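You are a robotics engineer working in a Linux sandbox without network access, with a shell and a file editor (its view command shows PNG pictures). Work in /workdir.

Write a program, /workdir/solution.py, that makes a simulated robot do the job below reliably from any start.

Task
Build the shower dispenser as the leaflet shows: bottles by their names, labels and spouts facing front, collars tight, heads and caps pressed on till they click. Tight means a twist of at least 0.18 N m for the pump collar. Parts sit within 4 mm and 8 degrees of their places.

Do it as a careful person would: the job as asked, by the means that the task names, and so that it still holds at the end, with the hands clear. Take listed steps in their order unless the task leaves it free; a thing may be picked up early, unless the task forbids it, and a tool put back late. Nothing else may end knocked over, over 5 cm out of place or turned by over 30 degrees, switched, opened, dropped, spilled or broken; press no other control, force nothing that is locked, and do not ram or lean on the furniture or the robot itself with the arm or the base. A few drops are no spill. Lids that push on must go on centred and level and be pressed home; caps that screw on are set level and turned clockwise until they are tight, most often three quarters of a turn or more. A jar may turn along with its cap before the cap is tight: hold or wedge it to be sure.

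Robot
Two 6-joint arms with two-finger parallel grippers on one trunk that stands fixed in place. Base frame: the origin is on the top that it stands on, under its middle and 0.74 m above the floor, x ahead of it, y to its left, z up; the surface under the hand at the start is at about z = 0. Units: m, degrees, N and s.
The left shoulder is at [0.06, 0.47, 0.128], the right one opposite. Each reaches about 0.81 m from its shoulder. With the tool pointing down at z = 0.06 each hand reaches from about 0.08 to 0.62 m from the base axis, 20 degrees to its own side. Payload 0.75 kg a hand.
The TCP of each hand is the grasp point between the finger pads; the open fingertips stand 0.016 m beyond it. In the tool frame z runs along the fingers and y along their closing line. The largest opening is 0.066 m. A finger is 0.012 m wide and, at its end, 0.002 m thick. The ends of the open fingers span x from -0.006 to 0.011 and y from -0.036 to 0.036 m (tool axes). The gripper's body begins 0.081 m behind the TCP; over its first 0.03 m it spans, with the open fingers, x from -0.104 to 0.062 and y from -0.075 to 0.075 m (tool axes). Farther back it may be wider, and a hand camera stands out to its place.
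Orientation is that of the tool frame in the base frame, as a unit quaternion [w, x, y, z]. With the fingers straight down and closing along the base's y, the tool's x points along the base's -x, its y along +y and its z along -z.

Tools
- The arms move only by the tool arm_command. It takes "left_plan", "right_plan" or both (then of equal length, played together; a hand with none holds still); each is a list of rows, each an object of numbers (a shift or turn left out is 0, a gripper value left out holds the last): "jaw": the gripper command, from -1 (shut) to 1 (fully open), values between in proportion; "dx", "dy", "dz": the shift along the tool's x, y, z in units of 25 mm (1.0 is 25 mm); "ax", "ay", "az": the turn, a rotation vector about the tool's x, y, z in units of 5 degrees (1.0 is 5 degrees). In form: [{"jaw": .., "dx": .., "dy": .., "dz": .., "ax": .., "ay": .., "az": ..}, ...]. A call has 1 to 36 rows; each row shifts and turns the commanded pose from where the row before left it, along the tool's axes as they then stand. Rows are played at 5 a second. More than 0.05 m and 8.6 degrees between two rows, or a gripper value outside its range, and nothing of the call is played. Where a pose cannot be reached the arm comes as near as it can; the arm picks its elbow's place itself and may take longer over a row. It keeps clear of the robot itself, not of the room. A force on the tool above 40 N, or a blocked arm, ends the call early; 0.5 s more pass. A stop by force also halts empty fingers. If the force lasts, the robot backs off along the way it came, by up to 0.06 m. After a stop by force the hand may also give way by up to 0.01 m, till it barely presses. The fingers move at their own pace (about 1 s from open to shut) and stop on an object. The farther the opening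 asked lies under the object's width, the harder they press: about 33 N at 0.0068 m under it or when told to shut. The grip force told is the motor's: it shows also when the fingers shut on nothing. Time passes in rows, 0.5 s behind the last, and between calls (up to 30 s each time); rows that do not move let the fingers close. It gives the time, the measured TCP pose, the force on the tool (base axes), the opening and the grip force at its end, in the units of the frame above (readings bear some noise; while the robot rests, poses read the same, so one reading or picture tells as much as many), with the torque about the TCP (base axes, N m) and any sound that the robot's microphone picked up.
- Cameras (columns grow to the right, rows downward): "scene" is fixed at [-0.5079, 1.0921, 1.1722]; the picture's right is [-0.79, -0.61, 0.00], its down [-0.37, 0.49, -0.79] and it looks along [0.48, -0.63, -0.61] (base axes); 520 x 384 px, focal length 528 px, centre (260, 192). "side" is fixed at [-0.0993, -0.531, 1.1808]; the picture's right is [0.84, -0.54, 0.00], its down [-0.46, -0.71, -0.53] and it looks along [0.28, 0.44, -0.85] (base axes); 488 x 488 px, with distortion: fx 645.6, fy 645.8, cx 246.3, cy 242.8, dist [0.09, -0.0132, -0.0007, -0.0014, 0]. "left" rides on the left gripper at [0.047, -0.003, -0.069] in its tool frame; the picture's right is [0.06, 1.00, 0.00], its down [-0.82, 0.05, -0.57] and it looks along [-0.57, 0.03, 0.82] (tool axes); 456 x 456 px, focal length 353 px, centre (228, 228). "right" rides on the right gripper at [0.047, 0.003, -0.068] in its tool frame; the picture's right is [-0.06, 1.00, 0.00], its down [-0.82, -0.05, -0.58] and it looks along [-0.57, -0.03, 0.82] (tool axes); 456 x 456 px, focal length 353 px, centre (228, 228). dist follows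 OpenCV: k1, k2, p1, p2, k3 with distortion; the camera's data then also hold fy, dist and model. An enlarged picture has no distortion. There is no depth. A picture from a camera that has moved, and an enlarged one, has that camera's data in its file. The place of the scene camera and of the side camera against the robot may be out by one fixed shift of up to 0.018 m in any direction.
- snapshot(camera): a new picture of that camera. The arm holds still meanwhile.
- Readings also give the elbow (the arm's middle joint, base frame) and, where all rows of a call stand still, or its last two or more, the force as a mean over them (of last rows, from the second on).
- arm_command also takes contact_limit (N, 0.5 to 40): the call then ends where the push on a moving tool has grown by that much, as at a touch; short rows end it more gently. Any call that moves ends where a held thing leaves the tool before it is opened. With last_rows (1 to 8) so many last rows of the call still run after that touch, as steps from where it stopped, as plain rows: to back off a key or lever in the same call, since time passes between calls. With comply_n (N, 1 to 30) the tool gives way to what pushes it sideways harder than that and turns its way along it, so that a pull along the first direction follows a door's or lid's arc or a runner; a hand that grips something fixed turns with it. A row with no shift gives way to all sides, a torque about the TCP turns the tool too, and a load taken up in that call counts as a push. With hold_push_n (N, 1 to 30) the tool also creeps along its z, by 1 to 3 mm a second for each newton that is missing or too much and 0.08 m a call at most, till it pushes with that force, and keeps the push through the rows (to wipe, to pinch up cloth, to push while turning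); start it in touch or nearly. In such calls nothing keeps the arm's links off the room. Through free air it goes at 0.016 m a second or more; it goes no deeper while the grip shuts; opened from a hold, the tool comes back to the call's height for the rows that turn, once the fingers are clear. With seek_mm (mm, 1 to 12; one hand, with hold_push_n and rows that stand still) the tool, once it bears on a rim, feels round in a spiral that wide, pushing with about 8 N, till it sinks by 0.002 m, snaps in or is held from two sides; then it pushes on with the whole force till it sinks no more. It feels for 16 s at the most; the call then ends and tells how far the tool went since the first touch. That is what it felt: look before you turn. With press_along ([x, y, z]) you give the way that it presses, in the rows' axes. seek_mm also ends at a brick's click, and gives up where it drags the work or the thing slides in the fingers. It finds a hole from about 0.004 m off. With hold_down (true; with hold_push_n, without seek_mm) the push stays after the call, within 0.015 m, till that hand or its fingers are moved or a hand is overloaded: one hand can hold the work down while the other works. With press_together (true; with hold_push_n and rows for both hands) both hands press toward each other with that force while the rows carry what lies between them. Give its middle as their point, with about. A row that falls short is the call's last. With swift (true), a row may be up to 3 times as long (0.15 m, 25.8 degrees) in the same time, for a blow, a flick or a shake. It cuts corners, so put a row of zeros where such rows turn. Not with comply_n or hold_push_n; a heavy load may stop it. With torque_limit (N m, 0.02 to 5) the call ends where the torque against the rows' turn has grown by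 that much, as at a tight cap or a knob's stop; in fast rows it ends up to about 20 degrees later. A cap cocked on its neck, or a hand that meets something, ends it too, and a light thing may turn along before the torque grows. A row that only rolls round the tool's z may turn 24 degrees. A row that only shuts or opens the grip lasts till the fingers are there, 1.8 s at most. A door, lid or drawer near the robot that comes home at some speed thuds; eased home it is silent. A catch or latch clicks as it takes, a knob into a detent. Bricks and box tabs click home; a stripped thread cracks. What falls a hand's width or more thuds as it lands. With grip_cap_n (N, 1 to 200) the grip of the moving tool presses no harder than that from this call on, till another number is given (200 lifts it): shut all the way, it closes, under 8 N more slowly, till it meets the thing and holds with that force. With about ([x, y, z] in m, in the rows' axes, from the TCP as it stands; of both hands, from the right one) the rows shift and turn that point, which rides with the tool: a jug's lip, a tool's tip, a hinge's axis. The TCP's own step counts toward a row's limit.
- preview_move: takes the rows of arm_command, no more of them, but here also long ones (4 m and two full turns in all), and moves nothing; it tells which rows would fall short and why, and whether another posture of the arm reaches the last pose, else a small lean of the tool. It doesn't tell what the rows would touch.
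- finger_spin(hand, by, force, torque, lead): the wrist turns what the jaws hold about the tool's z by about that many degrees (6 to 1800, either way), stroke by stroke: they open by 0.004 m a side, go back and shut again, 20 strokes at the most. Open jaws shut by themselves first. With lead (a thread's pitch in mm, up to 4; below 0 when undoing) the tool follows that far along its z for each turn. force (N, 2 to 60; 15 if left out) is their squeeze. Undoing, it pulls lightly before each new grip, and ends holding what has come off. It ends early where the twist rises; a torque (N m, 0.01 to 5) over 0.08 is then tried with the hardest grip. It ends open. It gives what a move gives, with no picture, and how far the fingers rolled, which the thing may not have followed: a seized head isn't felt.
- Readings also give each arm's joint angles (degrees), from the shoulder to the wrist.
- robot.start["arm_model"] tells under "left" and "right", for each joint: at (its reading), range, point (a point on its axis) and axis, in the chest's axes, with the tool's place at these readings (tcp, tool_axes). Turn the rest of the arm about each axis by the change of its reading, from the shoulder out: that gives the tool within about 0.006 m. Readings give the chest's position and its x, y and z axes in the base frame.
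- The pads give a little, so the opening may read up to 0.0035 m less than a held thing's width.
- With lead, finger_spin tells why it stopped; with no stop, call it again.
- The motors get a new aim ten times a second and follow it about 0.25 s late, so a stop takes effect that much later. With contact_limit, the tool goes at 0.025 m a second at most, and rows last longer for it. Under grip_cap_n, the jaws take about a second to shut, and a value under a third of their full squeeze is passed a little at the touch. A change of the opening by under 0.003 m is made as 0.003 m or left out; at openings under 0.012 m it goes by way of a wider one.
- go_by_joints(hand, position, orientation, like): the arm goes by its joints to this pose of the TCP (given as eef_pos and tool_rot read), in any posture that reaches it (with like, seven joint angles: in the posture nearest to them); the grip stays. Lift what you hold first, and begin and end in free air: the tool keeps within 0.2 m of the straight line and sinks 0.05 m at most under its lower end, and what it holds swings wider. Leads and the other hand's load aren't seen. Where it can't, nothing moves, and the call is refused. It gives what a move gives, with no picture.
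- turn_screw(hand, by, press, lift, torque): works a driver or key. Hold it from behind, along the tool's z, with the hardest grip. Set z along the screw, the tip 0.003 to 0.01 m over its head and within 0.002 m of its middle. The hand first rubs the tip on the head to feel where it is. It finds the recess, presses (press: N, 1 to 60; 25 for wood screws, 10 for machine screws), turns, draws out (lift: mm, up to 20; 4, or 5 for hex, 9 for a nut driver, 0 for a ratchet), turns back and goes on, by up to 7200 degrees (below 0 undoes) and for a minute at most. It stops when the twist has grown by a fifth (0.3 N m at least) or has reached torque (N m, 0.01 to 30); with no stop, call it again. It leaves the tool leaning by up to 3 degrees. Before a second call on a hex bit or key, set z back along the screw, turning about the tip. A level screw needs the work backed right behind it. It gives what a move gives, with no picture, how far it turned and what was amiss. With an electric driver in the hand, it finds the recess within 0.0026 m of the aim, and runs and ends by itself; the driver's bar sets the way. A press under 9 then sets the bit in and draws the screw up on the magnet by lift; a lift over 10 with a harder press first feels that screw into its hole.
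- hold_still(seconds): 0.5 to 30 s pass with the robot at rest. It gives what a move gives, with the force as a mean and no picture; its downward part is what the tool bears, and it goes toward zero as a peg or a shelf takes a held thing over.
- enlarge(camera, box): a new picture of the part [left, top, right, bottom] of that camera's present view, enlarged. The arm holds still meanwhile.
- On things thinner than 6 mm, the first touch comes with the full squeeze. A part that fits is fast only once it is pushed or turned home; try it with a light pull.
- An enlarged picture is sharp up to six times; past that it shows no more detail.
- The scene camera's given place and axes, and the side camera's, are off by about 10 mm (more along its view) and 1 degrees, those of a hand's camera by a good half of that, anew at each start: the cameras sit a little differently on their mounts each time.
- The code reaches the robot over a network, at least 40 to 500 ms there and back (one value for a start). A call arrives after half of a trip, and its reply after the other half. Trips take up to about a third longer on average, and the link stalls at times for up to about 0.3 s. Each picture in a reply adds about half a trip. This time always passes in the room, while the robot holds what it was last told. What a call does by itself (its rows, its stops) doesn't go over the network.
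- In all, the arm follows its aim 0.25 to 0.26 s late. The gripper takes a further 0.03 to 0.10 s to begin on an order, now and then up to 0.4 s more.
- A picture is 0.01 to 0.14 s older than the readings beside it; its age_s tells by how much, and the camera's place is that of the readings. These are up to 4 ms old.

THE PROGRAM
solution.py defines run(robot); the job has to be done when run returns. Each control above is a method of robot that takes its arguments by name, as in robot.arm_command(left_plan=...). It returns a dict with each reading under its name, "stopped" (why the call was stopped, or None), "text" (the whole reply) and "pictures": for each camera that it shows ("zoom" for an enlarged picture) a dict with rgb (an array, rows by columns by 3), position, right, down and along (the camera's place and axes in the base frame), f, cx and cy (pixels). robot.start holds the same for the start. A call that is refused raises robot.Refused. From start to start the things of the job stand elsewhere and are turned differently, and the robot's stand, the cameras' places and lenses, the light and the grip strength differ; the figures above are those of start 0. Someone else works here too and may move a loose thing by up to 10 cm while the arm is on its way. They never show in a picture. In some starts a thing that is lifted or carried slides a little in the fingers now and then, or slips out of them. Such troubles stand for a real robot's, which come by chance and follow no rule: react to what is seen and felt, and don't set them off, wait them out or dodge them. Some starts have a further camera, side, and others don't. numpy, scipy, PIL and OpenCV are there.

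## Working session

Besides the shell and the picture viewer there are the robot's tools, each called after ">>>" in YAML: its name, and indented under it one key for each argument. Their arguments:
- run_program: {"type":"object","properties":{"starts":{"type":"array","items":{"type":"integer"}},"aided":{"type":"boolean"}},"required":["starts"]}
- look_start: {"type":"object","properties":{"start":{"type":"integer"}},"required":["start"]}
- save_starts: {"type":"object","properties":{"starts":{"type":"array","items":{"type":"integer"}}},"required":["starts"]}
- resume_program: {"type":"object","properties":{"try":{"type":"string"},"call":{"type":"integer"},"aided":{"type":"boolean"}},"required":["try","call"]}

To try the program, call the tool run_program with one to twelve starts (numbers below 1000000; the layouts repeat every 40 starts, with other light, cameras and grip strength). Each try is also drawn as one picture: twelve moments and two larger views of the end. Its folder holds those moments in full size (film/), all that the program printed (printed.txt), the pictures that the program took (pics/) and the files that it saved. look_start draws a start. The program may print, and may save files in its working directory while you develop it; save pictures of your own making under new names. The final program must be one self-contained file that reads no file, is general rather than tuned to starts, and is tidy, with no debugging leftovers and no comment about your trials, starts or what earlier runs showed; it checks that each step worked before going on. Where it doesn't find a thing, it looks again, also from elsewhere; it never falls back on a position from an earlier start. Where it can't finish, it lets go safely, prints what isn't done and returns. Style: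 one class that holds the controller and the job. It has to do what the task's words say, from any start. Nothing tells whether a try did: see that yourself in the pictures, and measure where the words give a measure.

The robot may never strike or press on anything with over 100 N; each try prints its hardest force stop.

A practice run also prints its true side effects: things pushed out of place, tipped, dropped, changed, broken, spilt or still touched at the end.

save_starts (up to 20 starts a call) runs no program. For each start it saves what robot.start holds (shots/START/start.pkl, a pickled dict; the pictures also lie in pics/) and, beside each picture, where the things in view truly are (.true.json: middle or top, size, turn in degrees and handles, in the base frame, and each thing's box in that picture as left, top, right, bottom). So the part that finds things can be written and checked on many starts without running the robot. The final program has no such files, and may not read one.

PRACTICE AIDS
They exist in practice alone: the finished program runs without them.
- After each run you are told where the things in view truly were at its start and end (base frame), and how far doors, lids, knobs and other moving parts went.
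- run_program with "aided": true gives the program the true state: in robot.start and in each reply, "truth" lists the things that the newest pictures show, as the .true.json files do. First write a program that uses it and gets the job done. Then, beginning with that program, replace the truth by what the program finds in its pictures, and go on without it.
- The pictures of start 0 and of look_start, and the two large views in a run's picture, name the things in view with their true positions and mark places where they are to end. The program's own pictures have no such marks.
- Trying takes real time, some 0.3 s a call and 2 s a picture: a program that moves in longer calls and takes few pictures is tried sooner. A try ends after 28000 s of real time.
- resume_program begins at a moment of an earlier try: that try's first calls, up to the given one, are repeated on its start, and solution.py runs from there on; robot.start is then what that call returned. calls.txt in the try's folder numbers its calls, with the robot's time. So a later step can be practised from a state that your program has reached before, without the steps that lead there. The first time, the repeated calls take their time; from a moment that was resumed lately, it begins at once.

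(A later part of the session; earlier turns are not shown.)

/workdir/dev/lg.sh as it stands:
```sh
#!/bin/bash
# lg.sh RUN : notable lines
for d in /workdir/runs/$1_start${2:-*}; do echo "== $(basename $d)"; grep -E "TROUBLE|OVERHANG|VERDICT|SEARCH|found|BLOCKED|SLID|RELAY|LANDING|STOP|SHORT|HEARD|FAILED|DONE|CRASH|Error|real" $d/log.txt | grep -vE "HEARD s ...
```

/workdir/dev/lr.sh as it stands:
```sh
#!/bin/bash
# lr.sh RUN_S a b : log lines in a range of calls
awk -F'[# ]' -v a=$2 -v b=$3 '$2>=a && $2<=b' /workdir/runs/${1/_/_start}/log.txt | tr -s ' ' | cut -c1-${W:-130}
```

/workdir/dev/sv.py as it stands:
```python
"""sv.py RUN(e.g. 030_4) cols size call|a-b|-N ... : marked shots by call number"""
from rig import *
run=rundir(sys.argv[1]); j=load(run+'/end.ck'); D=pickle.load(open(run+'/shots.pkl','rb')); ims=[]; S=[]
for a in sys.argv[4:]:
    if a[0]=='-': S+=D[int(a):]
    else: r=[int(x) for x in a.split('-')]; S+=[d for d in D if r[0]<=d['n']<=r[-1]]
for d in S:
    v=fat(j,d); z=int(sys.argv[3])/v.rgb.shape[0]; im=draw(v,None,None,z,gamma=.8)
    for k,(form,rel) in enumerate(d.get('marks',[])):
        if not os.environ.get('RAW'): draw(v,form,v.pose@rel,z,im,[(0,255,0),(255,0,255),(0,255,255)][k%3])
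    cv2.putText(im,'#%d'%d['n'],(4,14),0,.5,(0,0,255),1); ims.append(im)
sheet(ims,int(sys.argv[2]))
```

>>> run_program:
  starts: [11,12,13,14,15,16,17,18,19,20,21,22]
  aided: true

```text
start 11: the program ran to its end; ended at 2188 s after 1175 calls; force stops 0; side effects: none; picture: runs/037_start11/film.png
truly, at the start (base frame, m): lock bar middle [0.186, 0.247, 0.004], turned -84.0 degrees; drip grid middle [-0.011, 0.256, 0.007], turned -55.0 degrees; shampoo dispenser bottle middle [0.287, 0.253, 0.056], turned -11.0 degrees; soap pump middle [0.333, -0.243, 0.074], turned -91.0 degrees; conditioner dispenser bottle middle [0.399, 0.367, 0.056], turned 46.0 degrees; soap pump middle [0.332, -0.293, 0.074], turned -91.0 degrees; shower gel dispenser bottle middle [0.327, -0.013, 0.056], turned 171.0 degrees; soap pump middle [0.331, -0.343, 0.074], turned -91.0 degrees; pump collar middle [0.243, -0.262, 0.008], turned -99.0 degrees; pump head middle [0.164, -0.254, 0.009], turned 25.0 degrees; pump collar middle [0.199, -0.328, 0.008], turned -113.0 degrees; pump head middle [0.029, -0.231, 0.009], turned 43.0 degrees; pump collar middle [0.241, -0.388, 0.008], turned -64.0 degrees; lock cap middle [0.083, 0.014, 0.008], turned 19.0 degrees; glass cleaner trigger middle [0.535, 0.553, 0.225], turned to -0.0 degrees (shut 0.0, open 20.0); pump stand middle [0.332, -0.293, 0.054], turned -91.0 degrees
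truly, at the end (base frame, m): lock bar middle [0.201, -0.049, 0.115], turned -90.0 degrees; drip grid middle [0.144, -0.05, 0.029], turned 90.0 degrees; shampoo dispenser bottle middle [0.2, 0.022, 0.078], turned -91.0 degrees; soap pump middle [0.2, 0.021, 0.1], turned -73.0 degrees; conditioner dispenser bottle middle [0.201, -0.05, 0.078], turned -90.0 degrees; soap pump middle [0.201, -0.05, 0.1], turned 44.0 degrees; shower gel dispenser bottle middle [0.2, -0.121, 0.078], turned -90.0 degrees; soap pump middle [0.201, -0.121, 0.1], turned 44.0 degrees; pump collar middle [0.2, 0.022, 0.131], turned -47.0 degrees; pump head middle [0.185, 0.022, 0.162], turned -91.0 degrees; pump collar middle [0.201, -0.05, 0.131], turned -73.0 degrees; pump head middle [0.186, -0.05, 0.162], turned -90.0 degrees; pump collar middle [0.2, -0.121, 0.131], turned 35.0 degrees; pump head middle [0.186, -0.12, 0.164], turned -90.0 degrees; lock cap middle [0.2, 0.063, 0.127], turned 3.0 degrees; lock cap middle [0.2, -0.163, 0.127], turned 4.0 degrees
truly, parts that move: glass cleaner trigger turns from 0 (shut) to 20 (open) degrees: -0 at the start, -0 to -0 on the way, -0 at the end
DONE
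16 seen, worst 2.3 mm 7 deg; BAD(1) pump head 2mm 7deg

start 12: the program ran to its end; ended at 2182 s after 1080 calls; force stops 0; side effects: none; picture: runs/037_start12/film.png
truly, at the start (base frame, m): lock bar middle [0.284, 0.343, 0.004], turned 77.0 degrees; drip grid middle [0.119, 0.244, 0.007], turned -92.0 degrees; shampoo dispenser bottle middle [0.359, 0.159, 0.056], turned -115.0 degrees; soap pump middle [0.427, -0.284, 0.074], turned -96.0 degrees; conditioner dispenser bottle middle [0.393, 0.316, 0.056], turned 124.0 degrees; soap pump middle [0.422, -0.333, 0.074], turned -96.0 degrees; shower gel dispenser bottle middle [0.413, 0.053, 0.056], turned -81.0 degrees; soap pump middle [0.417, -0.383, 0.074], turned -96.0 degrees; pump collar middle [0.333, -0.225, 0.008], turned -106.0 degrees; pump head middle [0.186, -0.216, 0.009], turned 137.0 degrees; pump collar middle [0.309, -0.317, 0.008], turned -80.0 degrees; pump head middle [0.103, -0.216, 0.009], turned 79.0 degrees; pump collar middle [0.296, -0.375, 0.008], turned -157.0 degrees; pump head middle [0.298, -0.427, 0.009], turned -101.0 degrees; lock cap middle [0.199, 0.042, 0.008], turned 2.0 degrees; lock cap middle [0.096, -0.075, 0.008], turned 96.0 degrees
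truly, at the end (base frame, m): lock bar middle [0.3, -0.05, 0.115], turned -90.0 degrees; drip grid middle [0.244, -0.05, 0.029], turned -90.0 degrees; shampoo dispenser bottle middle [0.299, 0.022, 0.078], turned -90.0 degrees; conditioner dispenser bottle middle [0.3, -0.05, 0.078], turned -90.0 degrees; soap pump middle [0.3, -0.05, 0.1], turned -47.0 degrees; shower gel dispenser bottle middle [0.3, -0.122, 0.078], turned -92.0 degrees; soap pump middle [0.3, -0.122, 0.1], turned -133.0 degrees; pump collar middle [0.299, 0.022, 0.131], turned -97.0 degrees; pump head middle [0.285, 0.022, 0.162], turned -91.0 degrees; pump collar middle [0.3, -0.05, 0.131], turned -133.0 degrees; pump head middle [0.286, -0.05, 0.162], turned -90.0 degrees; pump collar middle [0.3, -0.122, 0.131], turned 162.0 degrees; pump head middle [0.285, -0.122, 0.162], turned -90.0 degrees; lock cap middle [0.3, 0.063, 0.127], turned 121.0 degrees; lock cap middle [0.3, -0.163, 0.127], turned -159.0 degrees; pump stand middle [0.421, -0.333, 0.054], turned -96.0 degrees
DONE
15 seen, worst 1.1 mm 2 deg; OK

start 13: the program ran to its end; ended at 2200 s after 1110 calls; force stops 0; side effects: none; picture: runs/037_start13/film.png
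truly, at the start (base frame, m): lock bar middle [0.289, 0.268, 0.004], turned 84.0 degrees; drip grid middle [0.128, 0.296, 0.007], turned 20.0 degrees; shampoo dispenser bottle middle [0.468, 0.239, 0.056], turned 90.0 degrees; soap pump middle [0.416, -0.228, 0.074], turned -64.0 degrees; conditioner dispenser bottle middle [0.424, 0.318, 0.056], turned 104.0 degrees; soap pump middle [0.438, -0.273, 0.074], turned -64.0 degrees; shower gel dispenser bottle middle [0.466, 0.076, 0.056], turned -69.0 degrees; soap pump middle [0.46, -0.318, 0.074], turned -64.0 degrees; pump collar middle [0.42, -0.116, 0.008], turned -81.0 degrees; pump head middle [0.105, -0.082, 0.009], turned -106.0 degrees; pump collar middle [0.313, -0.226, 0.008], turned -84.0 degrees; pump head middle [0.179, -0.266, 0.009], turned 92.0 degrees; pump collar middle [0.312, -0.373, 0.008], turned -114.0 degrees; pump head middle [0.31, -0.3, 0.009], turned 123.0 degrees; lock cap middle [0.188, 0.075, 0.008], turned -93.0 degrees; lock cap middle [0.291, -0.169, 0.008], turned 122.0 degrees
truly, at the end (base frame, m): lock bar middle [0.302, -0.01, 0.115], turned 89.0 degrees; drip grid middle [0.247, -0.007, 0.029], turned -92.0 degrees; shampoo dispenser bottle middle [0.304, 0.062, 0.078], turned -93.0 degrees; soap pump middle [0.305, 0.062, 0.1], turned -35.0 degrees; conditioner dispenser bottle middle [0.302, -0.01, 0.078], turned -92.0 degrees; soap pump middle [0.302, -0.009, 0.1], turned -39.0 degrees; shower gel dispenser bottle middle [0.301, -0.082, 0.078], turned -91.0 degrees; soap pump middle [0.301, -0.082, 0.1], turned -7.0 degrees; pump collar middle [0.304, 0.062, 0.131], turned 59.0 degrees; pump head middle [0.29, 0.063, 0.162], turned -92.0 degrees; pump collar middle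 [0.302, -0.01, 0.131], turned -76.0 degrees; pump head middle [0.287, -0.009, 0.162], turned -92.0 degrees; pump collar middle [0.301, -0.082, 0.131], turned -165.0 degrees; pump head middle [0.286, -0.082, 0.162], turned -91.0 degrees; lock cap middle [0.306, 0.103, 0.127], turned 71.0 degrees; lock cap middle [0.299, -0.123, 0.127], turned -59.0 degrees
Trying again: the collar has moved
DONE
16 seen, worst 2.3 mm 2 deg; OK

start 14: the program ran to its end; ended at 2449 s after 1140 calls; force stops 0; side effects: none; picture: runs/037_start14/film.png
truly, at the start (base frame, m): lock bar middle [0.024, 0.223, 0.004], turned 9.0 degrees; drip grid middle [0.337, 0.093, 0.007], turned 91.0 degrees; shampoo dispenser bottle middle [0.248, 0.231, 0.056], turned -103.0 degrees; soap pump middle [0.403, -0.232, 0.074], turned -101.0 degrees; conditioner dispenser bottle middle [0.33, 0.354, 0.056], turned -97.0 degrees; soap pump middle [0.393, -0.281, 0.074], turned -101.0 degrees; shower gel dispenser bottle middle [0.342, 0.245, 0.056], turned 92.0 degrees; soap pump middle [0.384, -0.33, 0.074], turned -101.0 degrees; pump collar middle [0.361, -0.123, 0.008], turned -120.0 degrees; pump head middle [0.209, -0.158, 0.009], turned -66.0 degrees; pump collar middle [0.252, -0.23, 0.008], turned -97.0 degrees; pump head middle [0.104, -0.158, 0.009], turned -86.0 degrees; pump collar middle [0.3, -0.304, 0.008], turned -66.0 degrees; pump head middle [0.168, -0.234, 0.009], turned -73.0 degrees; lock cap middle [0.131, 0.03, 0.008], turned -127.0 degrees; lock cap middle [0.115, -0.03, 0.008], turned 60.0 degrees
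truly, at the end (base frame, m): lock bar middle [0.25, 0.051, 0.115], turned 90.0 degrees; drip grid middle [0.194, 0.05, 0.029], turned 90.0 degrees; shampoo dispenser bottle middle [0.25, 0.122, 0.078], turned -91.0 degrees; soap pump middle [0.25, 0.122, 0.1], turned -166.0 degrees; conditioner dispenser bottle middle [0.25, 0.05, 0.078], turned -91.0 degrees; soap pump middle [0.25, 0.05, 0.1], turned -72.0 degrees; shower gel dispenser bottle middle [0.25, -0.022, 0.078], turned -92.0 degrees; soap pump middle [0.25, -0.022, 0.1], turned -23.0 degrees; pump collar middle [0.25, 0.122, 0.131], turned 52.0 degrees; pump head middle [0.236, 0.122, 0.162], turned -90.0 degrees; pump collar middle [0.25, 0.05, 0.131], turned -91.0 degrees; pump head middle [0.236, 0.051, 0.162], turned -91.0 degrees; pump collar middle [0.25, -0.022, 0.131], turned 65.0 degrees; pump head middle [0.235, -0.022, 0.162], turned -90.0 degrees; lock cap middle [0.25, 0.163, 0.127], turned -83.0 degrees; lock cap middle [0.25, -0.063, 0.127], turned 92.0 degrees
DONE
16 seen, worst 1.2 mm 2 deg; OK

start 15: the program ran to its end; ended at 2472 s after 1168 calls; force stops 0; side effects: none; picture: runs/037_start15/film.png
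truly, at the start (base frame, m): lock bar middle [0.227, 0.318, 0.004], turned -90.0 degrees; drip grid middle [0.109, 0.224, 0.007], turned -91.0 degrees; shampoo dispenser bottle middle [0.376, 0.292, 0.056], turned -97.0 degrees; soap pump middle [0.419, -0.195, 0.074], turned -91.0 degrees; conditioner dispenser bottle middle [0.354, 0.398, 0.056], turned -90.0 degrees; soap pump middle [0.418, -0.245, 0.074], turned -91.0 degrees; shower gel dispenser bottle middle [0.308, 0.257, 0.056], turned -84.0 degrees; soap pump middle [0.417, -0.295, 0.074], turned -91.0 degrees; pump collar middle [0.377, -0.055, 0.008], turned -42.0 degrees; pump head middle [0.22, -0.185, 0.009], turned -86.0 degrees; pump collar middle [0.331, -0.28, 0.008], turned -56.0 degrees; pump head middle [0.129, -0.267, 0.009], turned -117.0 degrees; pump collar middle [0.258, -0.364, 0.008], turned -174.0 degrees; pump head middle [0.256, -0.258, 0.009], turned -79.0 degrees; lock cap middle [0.143, 0.091, 0.008], turned -2.0 degrees; lock cap middle [0.11, -0.005, 0.008], turned -85.0 degrees
truly, at the end (base frame, m): lock bar middle [0.25, -0.001, 0.115], turned -90.0 degrees; drip grid middle [0.193, 0.001, 0.029], turned -90.0 degrees; shampoo dispenser bottle middle [0.25, 0.072, 0.078], turned -92.0 degrees; soap pump middle [0.25, 0.071, 0.1], turned -52.0 degrees; conditioner dispenser bottle middle [0.25, 0.0, 0.078], turned -92.0 degrees; soap pump middle [0.25, 0.001, 0.1], turned -42.0 degrees; shower gel dispenser bottle middle [0.25, -0.072, 0.078], turned -92.0 degrees; soap pump middle [0.25, -0.072, 0.1], turned -62.0 degrees; pump collar middle [0.25, 0.072, 0.131], turned -6.0 degrees; pump head middle [0.235, 0.071, 0.162], turned -90.0 degrees; pump collar middle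 [0.25, 0.0, 0.131], turned 10.0 degrees; pump head middle [0.235, -0.072, 0.162], turned -90.0 degrees; pump collar middle [0.25, -0.072, 0.131], turned -116.0 degrees; pump head middle [0.236, 0.001, 0.162], turned -91.0 degrees; lock cap middle [0.25, 0.113, 0.127], turned 99.0 degrees; lock cap middle [0.25, -0.113, 0.127], turned 37.0 degrees
DONE
16 seen, worst 2.3 mm 2 deg; OK

start 16: the program ran to its end; ended at 703 s after 409 calls; force stops 0; side effects: none; picture: runs/037_start16/film.png
truly, at the start (base frame, m): lock bar middle [0.257, 0.389, 0.004], turned -91.0 degrees; drip grid middle [-0.002, 0.287, 0.007], turned -171.0 degrees; shampoo dispenser bottle middle [0.342, 0.41, 0.056], turned -59.0 degrees; soap pump middle [0.445, -0.114, 0.074], turned -94.0 degrees; conditioner dispenser bottle middle [0.471, 0.477, 0.056], turned -151.0 degrees; soap pump middle [0.441, -0.164, 0.074], turned -94.0 degrees; shower gel dispenser bottle middle [0.37, 0.293, 0.056], turned -76.0 degrees; soap pump middle [0.437, -0.214, 0.074], turned -94.0 degrees; pump collar middle [0.322, -0.063, 0.008], turned -67.0 degrees; pump head middle [0.178, -0.071, 0.009], turned -99.0 degrees; pump collar middle [0.304, -0.134, 0.008], turned 135.0 degrees; pump head middle [0.091, -0.076, 0.009], turned -125.0 degrees; pump collar middle [0.239, -0.16, 0.008], turned -102.0 degrees; pump head middle [0.241, -0.217, 0.009], turned -95.0 degrees; lock cap middle [0.17, 0.259, 0.008], turned 123.0 degrees; lock cap middle [0.107, 0.049, 0.008], turned -116.0 degrees
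truly, at the end (base frame, m): lock bar middle [0.257, 0.389, 0.004], turned -91.0 degrees; drip grid middle [-0.002, 0.287, 0.007], turned -171.0 degrees; shampoo dispenser bottle middle [0.342, 0.41, 0.056], turned -59.0 degrees; soap pump middle [0.445, -0.114, 0.074], turned -94.0 degrees; conditioner dispenser bottle middle [0.471, 0.477, 0.056], turned -151.0 degrees; soap pump middle [0.441, -0.164, 0.074], turned -94.0 degrees; shower gel dispenser bottle middle [0.37, 0.293, 0.056], turned -76.0 degrees; soap pump middle [0.437, -0.214, 0.074], turned -94.0 degrees; pump collar middle [0.322, -0.063, 0.008], turned -67.0 degrees; pump head middle [0.178, -0.071, 0.009], turned -99.0 degrees; pump collar middle [0.304, -0.134, 0.008], turned 135.0 degrees; pump head middle [0.091, -0.076, 0.009], turned -125.0 degrees; pump collar middle [0.239, -0.16, 0.008], turned -102.0 degrees; pump head middle [0.241, -0.217, 0.009], turned -95.0 degrees; lock cap middle [0.17, 0.259, 0.008], turned 123.0 degrees; lock cap middle [0.107, 0.049, 0.008], turned -116.0 degrees
Trying again: the drip grid could not be taken
Trying again: the drip grid could not be taken
Trying again: the drip grid could not be taken
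Trying again: the drip grid could not be taken
FAILED the drip grid could not be taken
16 seen, worst 561.7 mm 80 deg; BAD(16) lock bar 111mm 0deg, drip grid 229mm 80deg, shampoo bottle 101mm 32deg

start 17: the program ran to its end; ended at 2057 s after 1135 calls; force stops 0; side effects: none; picture: runs/037_start17/film.png
truly, at the start (base frame, m): lock bar middle [0.469, 0.267, 0.004], turned 97.0 degrees; drip grid middle [0.024, 0.131, 0.007], turned 1.0 degrees; shampoo dispenser bottle middle [0.325, 0.269, 0.056], turned -111.0 degrees; soap pump middle [0.385, -0.238, 0.074], turned -97.0 degrees; conditioner dispenser bottle middle [0.307, 0.42, 0.056], turned -145.0 degrees; soap pump middle [0.379, -0.287, 0.074], turned -97.0 degrees; shower gel dispenser bottle middle [0.366, 0.131, 0.056], turned -92.0 degrees; soap pump middle [0.372, -0.337, 0.074], turned -97.0 degrees; pump collar middle [0.356, -0.089, 0.008], turned -91.0 degrees; pump head middle [0.159, -0.174, 0.009], turned -74.0 degrees; pump collar middle [0.247, -0.261, 0.008], turned 148.0 degrees; pump head middle [0.065, -0.228, 0.009], turned -69.0 degrees; pump collar middle [0.231, -0.371, 0.008], turned -67.0 degrees; pump head middle [0.164, -0.373, 0.009], turned 139.0 degrees; lock cap middle [0.105, 0.045, 0.008], turned 87.0 degrees; lock cap middle [0.12, 0.002, 0.008], turned -56.0 degrees
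truly, at the end (base frame, m): lock bar middle [0.25, 0.0, 0.115], turned -90.0 degrees; drip grid middle [0.194, -0.001, 0.029], turned -90.0 degrees; shampoo dispenser bottle middle [0.25, 0.072, 0.078], turned -90.0 degrees; soap pump middle [0.25, 0.072, 0.1], turned 87.0 degrees; conditioner dispenser bottle middle [0.25, 0.0, 0.078], turned -92.0 degrees; soap pump middle [0.25, 0.0, 0.1], turned -46.0 degrees; shower gel dispenser bottle middle [0.25, -0.072, 0.078], turned -92.0 degrees; pump collar middle [0.25, 0.072, 0.131], turned 172.0 degrees; pump head middle [0.236, 0.072, 0.162], turned -90.0 degrees; pump collar middle [0.25, 0.0, 0.131], turned 109.0 degrees; pump head middle [0.235, 0.0, 0.162], turned -91.0 degrees; pump collar middle [0.25, -0.072, 0.131], turned -14.0 degrees; pump head middle [0.235, -0.071, 0.162], turned -90.0 degrees; lock cap middle [0.25, 0.113, 0.127], turned 132.0 degrees; lock cap middle [0.25, -0.113, 0.127], turned -43.0 degrees; pump stand middle [0.379, -0.287, 0.054], turned -97.0 degrees
DONE
15 seen, worst 1.1 mm 2 deg; OK

start 18: the program ran to its end; ended at 2060 s after 1141 calls; force stops 0; side effects: none; picture: runs/037_start18/film.png
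truly, at the start (base frame, m): lock bar middle [0.454, 0.361, 0.004], turned 87.0 degrees; drip grid middle [0.007, 0.259, 0.007], turned -113.0 degrees; shampoo dispenser bottle middle [0.19, 0.31, 0.056], turned 89.0 degrees; soap pump middle [0.395, -0.071, 0.074], turned -103.0 degrees; conditioner dispenser bottle middle [0.354, 0.499, 0.056], turned -66.0 degrees; soap pump middle [0.384, -0.12, 0.074], turned -103.0 degrees; shower gel dispenser bottle middle [0.354, 0.279, 0.056], turned 153.0 degrees; soap pump middle [0.373, -0.168, 0.074], turned -103.0 degrees; pump collar middle [0.242, -0.095, 0.008], turned -98.0 degrees; pump head middle [0.149, -0.075, 0.009], turned -94.0 degrees; pump collar middle [0.255, -0.15, 0.008], turned -62.0 degrees; pump head middle [0.046, -0.105, 0.009], turned -102.0 degrees; pump collar middle [0.292, -0.255, 0.008], turned -70.0 degrees; pump head middle [0.153, -0.265, 0.009], turned -75.0 degrees; lock cap middle [0.058, 0.116, 0.008], turned -37.0 degrees; lock cap middle [0.091, 0.076, 0.008], turned -68.0 degrees
truly, at the end (base frame, m): lock bar middle [0.253, 0.108, 0.115], turned -89.0 degrees; drip grid middle [0.197, 0.106, 0.029], turned -89.0 degrees; shampoo dispenser bottle middle [0.251, 0.179, 0.078], turned -91.0 degrees; soap pump middle [0.251, 0.179, 0.1], turned 148.0 degrees; conditioner dispenser bottle middle [0.253, 0.107, 0.078], turned -91.0 degrees; soap pump middle [0.253, 0.107, 0.1], turned -87.0 degrees; shower gel dispenser bottle middle [0.254, 0.035, 0.078], turned -90.0 degrees; soap pump middle [0.254, 0.036, 0.1], turned -77.0 degrees; pump collar middle [0.251, 0.179, 0.131], turned 15.0 degrees; pump head middle [0.236, 0.179, 0.162], turned -89.0 degrees; pump collar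 middle [0.253, 0.107, 0.131], turned -70.0 degrees; pump head middle [0.238, 0.107, 0.162], turned -89.0 degrees; pump collar middle [0.254, 0.035, 0.131], turned -46.0 degrees; pump head middle [0.239, 0.036, 0.162], turned -89.0 degrees; lock cap middle [0.255, -0.006, 0.127], turned -16.0 degrees; lock cap middle [0.25, 0.22, 0.127], turned -36.0 degrees
Trying again: the pump head cannot be set down as it is held
DONE
16 seen, worst 1.4 mm 2 deg; OK

start 19: the program ran to its end; ended at 2215 s after 1114 calls; force stops 0; side effects: none; picture: runs/037_start19/film.png
truly, at the start (base frame, m): lock bar middle [0.268, 0.367, 0.004], turned -114.0 degrees; drip grid middle [0.481, 0.309, 0.007], turned 101.0 degrees; shampoo dispenser bottle middle [0.391, 0.365, 0.056], turned -127.0 degrees; soap pump middle [0.445, -0.095, 0.074], turned -75.0 degrees; conditioner dispenser bottle middle [0.319, 0.553, 0.056], turned 105.0 degrees; soap pump middle [0.458, -0.143, 0.074], turned -75.0 degrees; shower gel dispenser bottle middle [0.469, 0.144, 0.056], turned -85.0 degrees; soap pump middle [0.471, -0.191, 0.074], turned -75.0 degrees; pump collar middle [0.318, -0.158, 0.008], turned -108.0 degrees; pump head middle [0.17, -0.111, 0.009], turned 103.0 degrees; pump collar middle [0.316, -0.216, 0.008], turned -92.0 degrees; pump head middle [0.233, -0.216, 0.009], turned -78.0 degrees; pump collar middle [0.351, -0.303, 0.008], turned -175.0 degrees; pump head middle [0.262, -0.316, 0.009], turned -13.0 degrees; lock cap middle [0.096, 0.073, 0.008], turned -40.0 degrees; lock cap middle [0.171, 0.009, 0.008], turned -146.0 degrees
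truly, at the end (base frame, m): lock bar middle [0.301, 0.049, 0.115], turned -90.0 degrees; drip grid middle [0.245, 0.049, 0.029], turned -90.0 degrees; shampoo dispenser bottle middle [0.3, 0.122, 0.078], turned -93.0 degrees; soap pump middle [0.3, 0.122, 0.1], turned -53.0 degrees; conditioner dispenser bottle middle [0.301, 0.05, 0.078], turned -90.0 degrees; shower gel dispenser bottle middle [0.3, -0.022, 0.078], turned -91.0 degrees; pump collar middle [0.3, 0.122, 0.131], turned -161.0 degrees; pump head middle [0.286, 0.122, 0.162], turned -90.0 degrees; pump collar middle [0.301, 0.05, 0.131], turned 7.0 degrees; pump head middle [0.286, 0.051, 0.162], turned -91.0 degrees; pump collar middle [0.3, -0.022, 0.131], turned -108.0 degrees; pump head middle [0.285, -0.021, 0.162], turned -91.0 degrees; lock cap middle [0.3, -0.063, 0.127], turned -50.0 degrees; lock cap middle [0.3, 0.163, 0.127], turned -102.0 degrees; pump stand middle [0.458, -0.143, 0.054], turned -75.0 degrees
DONE
15 seen, worst 2.4 mm 3 deg; OK

start 20: the program ran to its end; ended at 2228 s after 1124 calls; force stops 0; side effects: none; picture: runs/037_start20/film.png
truly, at the start (base frame, m): lock bar middle [0.236, 0.233, 0.004], turned -98.0 degrees; drip grid middle [0.071, 0.207, 0.007], turned -74.0 degrees; shampoo dispenser bottle middle [0.452, 0.127, 0.056], turned -99.0 degrees; soap pump middle [0.425, -0.193, 0.074], turned -71.0 degrees; conditioner dispenser bottle middle [0.326, 0.213, 0.056], turned -60.0 degrees; soap pump middle [0.441, -0.241, 0.074], turned -71.0 degrees; shower gel dispenser bottle middle [0.435, -0.022, 0.056], turned 35.0 degrees; soap pump middle [0.458, -0.288, 0.074], turned -71.0 degrees; pump collar middle [0.3, -0.241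, 0.008], turned -178.0 degrees; pump head middle [0.158, -0.222, 0.009], turned -82.0 degrees; pump collar middle [0.285, -0.321, 0.008], turned -79.0 degrees; pump head middle [0.089, -0.302, 0.009], turned 3.0 degrees; pump collar middle [0.419, -0.415, 0.008], turned -116.0 degrees; pump head middle [0.198, -0.434, 0.009], turned 154.0 degrees; lock cap middle [0.167, -0.011, 0.008], turned -67.0 degrees; lock cap middle [0.189, -0.138, 0.008], turned -117.0 degrees
truly, at the end (base frame, m): lock bar middle [0.3, -0.051, 0.115], turned -90.0 degrees; drip grid middle [0.243, -0.05, 0.029], turned -90.0 degrees; shampoo dispenser bottle middle [0.3, 0.022, 0.078], turned -89.0 degrees; conditioner dispenser bottle middle [0.3, -0.05, 0.078], turned -92.0 degrees; soap pump middle [0.3, -0.05, 0.1], turned -41.0 degrees; shower gel dispenser bottle middle [0.3, -0.122, 0.078], turned -90.0 degrees; soap pump middle [0.3, -0.122, 0.1], turned -16.0 degrees; pump collar middle [0.3, 0.022, 0.131], turned -142.0 degrees; pump head middle [0.284, 0.022, 0.162], turned -90.0 degrees; pump collar middle [0.3, -0.05, 0.131], turned -144.0 degrees; pump head middle [0.285, -0.05, 0.162], turned -90.0 degrees; pump collar middle [0.3, -0.122, 0.131], turned -153.0 degrees; pump head middle [0.286, -0.122, 0.162], turned -90.0 degrees; lock cap middle [0.3, 0.063, 0.127], turned -23.0 degrees; lock cap middle [0.3, -0.163, 0.127], turned 110.0 degrees; pump stand middle [0.441, -0.241, 0.054], turned -71.0 degrees
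DONE
15 seen, worst 1.7 mm 2 deg; OK

start 21: the program ran to its end; ended at 2157 s after 1115 calls; force stops 0; side effects: none; picture: runs/037_start21/film.png
truly, at the start (base frame, m): lock bar middle [0.298, 0.22, 0.004], turned -91.0 degrees; drip grid middle [0.124, 0.261, 0.007], turned -36.0 degrees; shampoo dispenser bottle middle [0.392, 0.23, 0.056], turned -130.0 degrees; soap pump middle [0.395, -0.277, 0.074], turned -70.0 degrees; conditioner dispenser bottle middle [0.484, 0.318, 0.056], turned -73.0 degrees; soap pump middle [0.412, -0.324, 0.074], turned -70.0 degrees; shower gel dispenser bottle middle [0.437, 0.005, 0.056], turned -54.0 degrees; soap pump middle [0.429, -0.371, 0.074], turned -70.0 degrees; pump collar middle [0.421, -0.114, 0.008], turned -56.0 degrees; pump head middle [0.096, -0.14, 0.009], turned -97.0 degrees; pump collar middle [0.287, -0.274, 0.008], turned -60.0 degrees; pump head middle [0.141, -0.292, 0.009], turned -52.0 degrees; pump collar middle [0.301, -0.401, 0.008], turned -60.0 degrees; pump head middle [0.207, -0.44, 0.009], turned -51.0 degrees; lock cap middle [0.138, -0.035, 0.008], turned -90.0 degrees; lock cap middle [0.134, -0.082, 0.008], turned -96.0 degrees
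truly, at the end (base frame, m): lock bar middle [0.3, -0.049, 0.115], turned -90.0 degrees; drip grid middle [0.244, -0.05, 0.029], turned -90.0 degrees; shampoo dispenser bottle middle [0.3, 0.022, 0.078], turned -89.0 degrees; soap pump middle [0.299, 0.023, 0.1], turned 1.0 degrees; conditioner dispenser bottle middle [0.299, -0.049, 0.078], turned -90.0 degrees; soap pump middle [0.299, -0.05, 0.1], turned -18.0 degrees; shower gel dispenser bottle middle [0.3, -0.122, 0.078], turned -92.0 degrees; soap pump middle [0.3, -0.122, 0.1], turned -95.0 degrees; pump collar middle [0.3, 0.022, 0.131], turned 18.0 degrees; pump head middle [0.285, 0.023, 0.162], turned -91.0 degrees; pump collar middle [0.299, -0.049, 0.131], turned -127.0 degrees; pump head middle [0.284, -0.049, 0.162], turned -93.0 degrees; pump collar middle [0.3, -0.122, 0.131], turned -83.0 degrees; pump head middle [0.285, -0.122, 0.162], turned -90.0 degrees; lock cap middle [0.3, 0.063, 0.127], turned -91.0 degrees; lock cap middle [0.3, -0.163, 0.127], turned 140.0 degrees
DONE
16 seen, worst 1.4 mm 3 deg; OK

start 22: the program ran to its end; ended at 2024 s after 1112 calls; force stops 0; side effects: none; picture: runs/037_start22/film.png
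truly, at the start (base frame, m): lock bar middle [0.301, 0.319, 0.004], turned -96.0 degrees; drip grid middle [0.111, 0.261, 0.007], turned 123.0 degrees; shampoo dispenser bottle middle [0.383, 0.287, 0.056], turned -83.0 degrees; soap pump middle [0.454, -0.249, 0.074], turned -76.0 degrees; conditioner dispenser bottle middle [0.456, 0.349, 0.056], turned -84.0 degrees; soap pump middle [0.466, -0.297, 0.074], turned -76.0 degrees; shower gel dispenser bottle middle [0.387, 0.14, 0.056], turned -80.0 degrees; soap pump middle [0.478, -0.346, 0.074], turned -76.0 degrees; pump collar middle [0.409, -0.084, 0.008], turned -93.0 degrees; pump head middle [0.322, -0.173, 0.009], turned -83.0 degrees; pump collar middle [0.323, -0.241, 0.008], turned -71.0 degrees; pump head middle [0.21, -0.283, 0.009], turned 120.0 degrees; pump collar middle [0.365, -0.329, 0.008], turned -71.0 degrees; pump head middle [0.256, -0.386, 0.009], turned -99.0 degrees; lock cap middle [0.187, -0.012, 0.008], turned -117.0 degrees; lock cap middle [0.079, -0.052, 0.008], turned 61.0 degrees
truly, at the end (base frame, m): lock bar middle [0.3, 0.0, 0.115], turned 90.0 degrees; drip grid middle [0.245, -0.001, 0.029], turned 90.0 degrees; shampoo dispenser bottle middle [0.3, 0.073, 0.078], turned -90.0 degrees; soap pump middle [0.3, 0.072, 0.1], turned -44.0 degrees; conditioner dispenser bottle middle [0.299, -0.001, 0.078], turned -90.0 degrees; soap pump middle [0.299, -0.001, 0.1], turned -32.0 degrees; shower gel dispenser bottle middle [0.301, -0.072, 0.078], turned -90.0 degrees; soap pump middle [0.3, -0.072, 0.1], turned 92.0 degrees; pump collar middle [0.3, 0.073, 0.131], turned -171.0 degrees; pump head middle [0.285, 0.072, 0.162], turned -90.0 degrees; pump collar middle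 [0.299, -0.001, 0.131], turned -36.0 degrees; pump head middle [0.284, -0.001, 0.162], turned -90.0 degrees; pump collar middle [0.301, -0.072, 0.131], turned -138.0 degrees; pump head middle [0.286, -0.072, 0.162], turned -90.0 degrees; lock cap middle [0.3, 0.113, 0.127], turned 13.0 degrees; lock cap middle [0.3, -0.113, 0.127], turned 106.0 degrees
DONE
16 seen, worst 1.7 mm 0 deg; OK
```

```bash
cd /workdir/dev; N=9 W=100 ./lg.sh 037 | grep -vE "VERDICT|DONE|real" | tr -s ' '; tail -22 ../runs/037_start11/log.txt | tr -s ' '
```

```text
== 037_start11
#479 lower [ -0.3 0.1 101.1] -> [-0.3 0.4 4.6 0.1 0. -0.1] BLOCKED
#1021 lower [-0.1 0.3 10.8] -> [ 0.7 -0.4 5.6 -0.7 -0.3 -0. ] BLOCKED
#1064 lower [ 0.2 -0.4 14.4] -> [-0.5 0.5 8.1 0.3 -0.1 -0.1] BLOCKED
#1093 lower [-0.4 0.4 10.5] -> [-0.3 2.4 4.4 0.9 -0. 0.3] BLOCKED
#1130 grip [ 2.7 -0.4 -3.2 -4.4 0.1 6.4] q0.92 w0.0199 SLID
== 037_start12
#182 lower [-0.2 -0.1 18.8] -> [ 0.2 -0.8 10.1 -0.5 -0.1 -0.1] BLOCKED
#235 lower [ 0.4 0.2 18.9] -> [ 0.5 -0.4 9.9 -0.5 -0.2 -0.1] BLOCKED
#954 lower [ 0.1 0.2 11. ] -> [ 0.7 -1. 4.7 -0.7 -0.4 -0.1] BLOCKED
#1013 lower [ 0.1 -0.5 12.1] -> [ 0.3 0.4 5.6 0.6 -0.5 -0.2] BLOCKED
#1065 lower [ 0.3 0.3 12. ] -> [ 0.8 2.1 4.7 0.6 -0.4 -0. ] BLOCKED
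== 037_start13
#896 STOP stopped in row 1 (right hand): the held thing left the tool; the commanded pose is now t
#907 TROUBLE the collar has moved
#986 lower [-0.1 0. 9.8] -> [ 1. -0.6 4.1 -0.7 -0.5 0.2] BLOCKED
#1041 lower [ 0.3 -0.2 9.8] -> [ 1.3 1.2 5.1 0.9 -0.6 -0.2] BLOCKED
#1094 lower [-0.3 -0.4 10.7] -> [ 0.8 2.3 4.9 0.8 -0.4 -0.1] BLOCKED
== 037_start14
#129 grip [ 1.4 -0.7 4.1 0.2 -0.2 -0.1] q0.76 w0.0448 SLID
#428 lower [ 0.4 -0.3 101.3] -> [-0.5 0.4 8.9 0.5 -0.1 0.2] BLOCKED
#937 plan right 90 -10 0.20 [ 69 9 123 -13 40 -128] RELAY (0.100 -0.000 0.000 y135 t0)
#953 grip [ -0.2 0.7 0.6 2.3 1.2 -10. ] q0.96 w0.0199 SLID
#1007 lower [ 0.3 -0.5 11.2] -> [-0.4 -1. 4.5 -0.6 -0.4 -0.2] BLOCKED
#1042 grip [-2.4 -0.3 4.7 0.1 2.7 -1.4] q0.89 w0.0199 SLID
#1069 lower [ 0.2 -0.7 11.6] -> [ 0.4 -0.6 4.7 -0.3 -0.1 -0.3] BLOCKED
#1126 lower [-0.1 -0.5 10.4] -> [ 0.8 1.2 4.5 0.9 -0.5 0.1] BLOCKED
== 037_start15
#125 plan left 180 -10 0.44 [-45 8 112 9 70 40] RELAY (0.100 -0.080 0.000 y-90 t0)
#207 grip [ 1.4 -0.1 6.8 0.1 0.5 0.2] q0.73 w0.0450 SLID
#464 lower [ 0.2 -0.1 102.3] -> [ 0.6 0.5 8.1 0.6 -0.2 -0. ] BLOCKED
#521 grip [-0.3 0.2 3.7 -0.2 0.8 0.4] q0.70 w0.0108 SLID
#545 lower [ 0.1 -0.1 100.8] -> [ 0.1 1.2 7.9 0.2 -0. 0. ] BLOCKED
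#1039 lower [ 0.2 0. 11.2] -> [ 1. -0.5 6.9 -0.5 -0.4 0.2] BLOCKED
#1100 lower [0.4 0.5 8.8] -> [-0.7 1. 4.8 0.7 -0.2 -0.1] BLOCKED
#1153 lower [-0.1 0.1 12.2] -> [ 0.5 1.6 5. 1. -0.4 -0.1] BLOCKED
== 037_start16
#81 OVERHANG 0.008
#81 SEARCH drip grid
#87 found (0.019 0.291 -0.001 y99 t0)
#92 OVERHANG 0.016
#92 SEARCH drip grid
#98 found (0.011 0.290 -0.001 y99 t0)
#103 OVERHANG 0.016
#103 SEARCH drip grid
#109 found (0.018 0.291 -0.001 y99 t0)
== 037_start17
#81 OVERHANG 0.016
#81 SEARCH drip grid
#87 found (0.048 0.131 -0.000 y91 t0)
#92 OVERHANG 0.022
#92 SEARCH drip grid
#98 found (0.024 0.130 -0.001 y91 t0)
#165 lower [-0.1 -0. 17.6] -> [ 1.2 -0.5 9.8 -0.4 -0.1 0.2] BLOCKED
#244 grip [ 0.2 -0.2 4.2 0.3 -0.4 -0.2] q0.80 w0.0449 SLID
#257 lower [ 0.2 -0.1 16.8] -> [ 0.2 0.2 10.6 0. -0.1 -0.1] BLOCKED
== 037_start18
#933 lower [-0.4 -0.4 10.8] -> [ 0.1 -1.2 4. -0.8 -0.6 0.1] BLOCKED
#964 SHORT left hand out of reach, approached as far as the arm can: row 8 (row 8: the arm would m
#965 grip [ 5.5 -0.2 -1.4 0.7 60. -1. ] q0.89 w0.0202 SLID
#965 SEARCH base
#966 SHORT left hand out of reach, approached as far as the arm can: row 1 (row 1: joint 5 at its 
#969 SHORT left hand out of reach, approached as far as the arm can: row 1 (row 1: the arm would m
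#970 SHORT left hand out of reach, approached as far as the arm can: row 7 (row 7: joint 5 at its 
#972 SHORT left hand out of reach, approached as far as the arm can: row 5 (row 5: the arm would m
#974 found (0.254 0.107 0.000 y1 t0)
== 037_start19
#144 lower [-0. -0.2 18.1] -> [-0.1 0.1 10.1 -0.5 -0.1 -0.1] BLOCKED
#566 SEARCH base
#568 found (0.300 0.050 0.000 y0 t0)
#570 SEARCH base
#572 found (0.300 0.050 0.000 y0 t0)
#945 grip [-0.6 -0.1 -0. 0. 0.7 -3.4] q0.88 w0.0198 SLID
#972 lower [ 0.2 -0. 12.2] -> [ 0.3 -1. 4.3 -0.6 -0.4 -0.2] BLOCKED
#1034 lower [-0.1 0.2 11.2] -> [ 0.4 -0.9 4.7 -1. -0.3 -0.2] BLOCKED
#1098 lower [-0.3 0.8 12.5] -> [ 0.1 0.7 5.6 0.7 -0.2 -0. ] BLOCKED
== 037_start20
#961 lower [ 0.2 -0.1 16.3] -> [-0.3 1.1 9.2 0.7 -0.2 -0.2] BLOCKED
#990 lower [-0. -0. 12.2] -> [ 1.6 -0.4 5.3 -0.9 -0.6 0.2] BLOCKED
#1047 lower [ 0.2 -0.3 10.2] -> [-0.3 0. 5.1 0.6 -0.3 -0. ] BLOCKED
#1109 lower [ 0.4 0.4 10.7] -> [ 0.1 1.4 4.2 0.5 -0.3 0. ] BLOCKED
== 037_start21
#180 lower [-0. -0.3 18.2] -> [ 0.4 0. 10.6 -0.3 -0.1 -0.1] BLOCKED
#226 lower [ 0.1 -0. 17. ] -> [ 0.2 -0.2 9.6 -0.2 -0.3 -0.4] BLOCKED
#705 lower [ 0.1 0.2 39.5] -> [ 0.5 0.6 17.4 0.8 -0.6 0. ] BLOCKED
#718 lower [ 0.1 0.1 39.2] -> [ 0.9 0.8 17.4 0.4 -0.4 -0.1] BLOCKED
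#942 grip [ 0.1 0. 1.1 -1.1 -0.8 -6.9] q0.91 w0.0198 SLID
#969 lower [-0.2 0.4 10.4] -> [ 0.7 0.5 6. -0.8 -0.5 0.2] BLOCKED
#1014 lower [-0.4 -0.2 16.7] -> [ 0.3 0.9 8.2 0.6 -0.4 -0.1] BLOCKED
#1041 lower [ 0.1 0.4 10.1] -> [ 1.7 0.7 4.7 1. -0.7 -0.2] BLOCKED
#1099 lower [-0.1 0.2 9.6] -> [ 2.1 1.3 5.1 0.5 -0.4 -0.2] BLOCKED
== 037_start22
#900 plan right 75 20 0.72 [ 39 29 92 16 75 -140] RELAY (0.140 -0.000 0.000 y-45 t0)
#974 lower [ 0.1 0.1 11.9] -> [ 0.6 -1.6 5.1 -0.5 -0.5 -0. ] BLOCKED
#1034 lower [ 0. 0.3 11.1] -> [ 0.2 -0.5 6. -0.8 -0.6 -0.1] BLOCKED
#1097 lower [-0.2 -0.1 12.2] -> [ 0.4 0.8 4.2 0.9 -0.3 -0.2] BLOCKED
#1120 plan right 60 -30 1.25 [ 96 -1 144 -16 65 -19] 
#1123 still_there examine [ 0.9 0.2 0.1 -0.1 -0. 1.6] q0.88 n67 c0.97
#1125 still_there examine [-0.2 0.2 -0.3 -0. -0. 0.1] q0.92 n65 c0.98
#1130 grip [ 2.7 -0.4 -3.2 -4.4 0.1 6.4] q0.92 w0.0199 SLID
#1134 grip [ 0.4 0.2 -0.3 0. -0. -0.3] q0.87 w0.0199 
#1136 sight_dispenser fit [ 0.3 0.4 0.1 -0. -0. -0.1] q0.74 n213 
#1139 grip [ 0.4 -0.1 -0.3 -0. -0. 0.2] q0.86 w0.0199 
#1139 aim refit [0. 0. 0. 0. 0. 0.] q0.00 n0 
#1148 lower [ 0.3 0.1 14.8] -> [ 2.2 1.2 7. 0.4 -0.8 0.1] 
#1153 sight_dispenser fit [ 0. -0.2 0.1 -0. 0.2 -0. ] q0.80 n460 
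#1153 sits refit [ 0.6 0.7 -2.2 0.1 -2.4 0.4] q0.92 n66 
#1156 sight_dispenser fit [ 0.5 -0.3 -1.3 -0.3 0.1 -0.3] q0.70 n285 
#1156 revisit refit [ 0.5 1.1 -3.6 0.2 -0.6 0.6] q0.73 n71 
#1156 contrast 0.98
#1166 HEARD snap arm_command
#1166 lower [-0.3 -0.2 10. ] -> [ 0.6 2.1 1.1 1. -0.1 0.1] 
#1172 sight_dispenser fit [ 0.1 -0. -1. -0.1 -0.1 0. ] q0.63 n280 
#1172 revisit refit [-0.3 1.9 1.8 -1.3 -0.1 0.1] q0.63 n70 
#1172 contrast 0.97
#1174 DONE
#1175 VERDICT 16 seen, worst 2.3 mm 7 deg; BAD(1) pump head 2mm 7deg
#1175 real 2559 cpu 101
```

```bash
cd /workdir/dev && W=200 ./lr.sh 037_16 60 105; python3 sv.py 037_16 4 340 76-96
```

```text
#68 base (0.246 0.101 0.000 y0 t0) [0.8 0.7 0.8 0.5 0.6 0.8 0.5 0.7 0.4 0.4 0.7] [0.5 0.9 1.6 1.4 0.5 0.9 1. 0.7 0.7 0.7 1.1]
#68 stock eaflet(0.457 0.200 0.000 y-12 t28) p rack(0.437 -0.163 -0.000 y176 t0) pump(0.441 -0.113 0.011 y176 t0) pump(0.437 -0.163 0.011 y176 t0) pump(0.433 -0.212 0.011 y176 t0) bottle(0.366 0.294 -
#76 INSTALL drip grid 0.00 t125
#78 plan left 0 0 0.37 [-106 -16 151 -1 45 63] 
#81 still_there examine [-8.3 -1.3 -0.5 0. 0.1 0. ] q0.91 n118 c0.97
#81 OVERHANG 0.008
#81 SEARCH drip grid
#87 found (0.019 0.291 -0.001 y99 t0)
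#89 plan left 0 -10 0.45 [-113 -13 148 9 49 48] 
#92 still_there examine [-8.4 -0.9 0.3 0. 0.2 0. ] q0.94 n116 c0.93
#92 OVERHANG 0.016
#92 SEARCH drip grid
#98 found (0.011 0.290 -0.001 y99 t0)
#100 plan left 180 10 0.47 [-114 -13 148 9 50 -132] 
#103 still_there examine [ 0.1 0.6 0.4 -0. -0.1 -0. ] q0.76 n111 c0.95
#103 OVERHANG 0.016
#103 SEARCH drip grid
```

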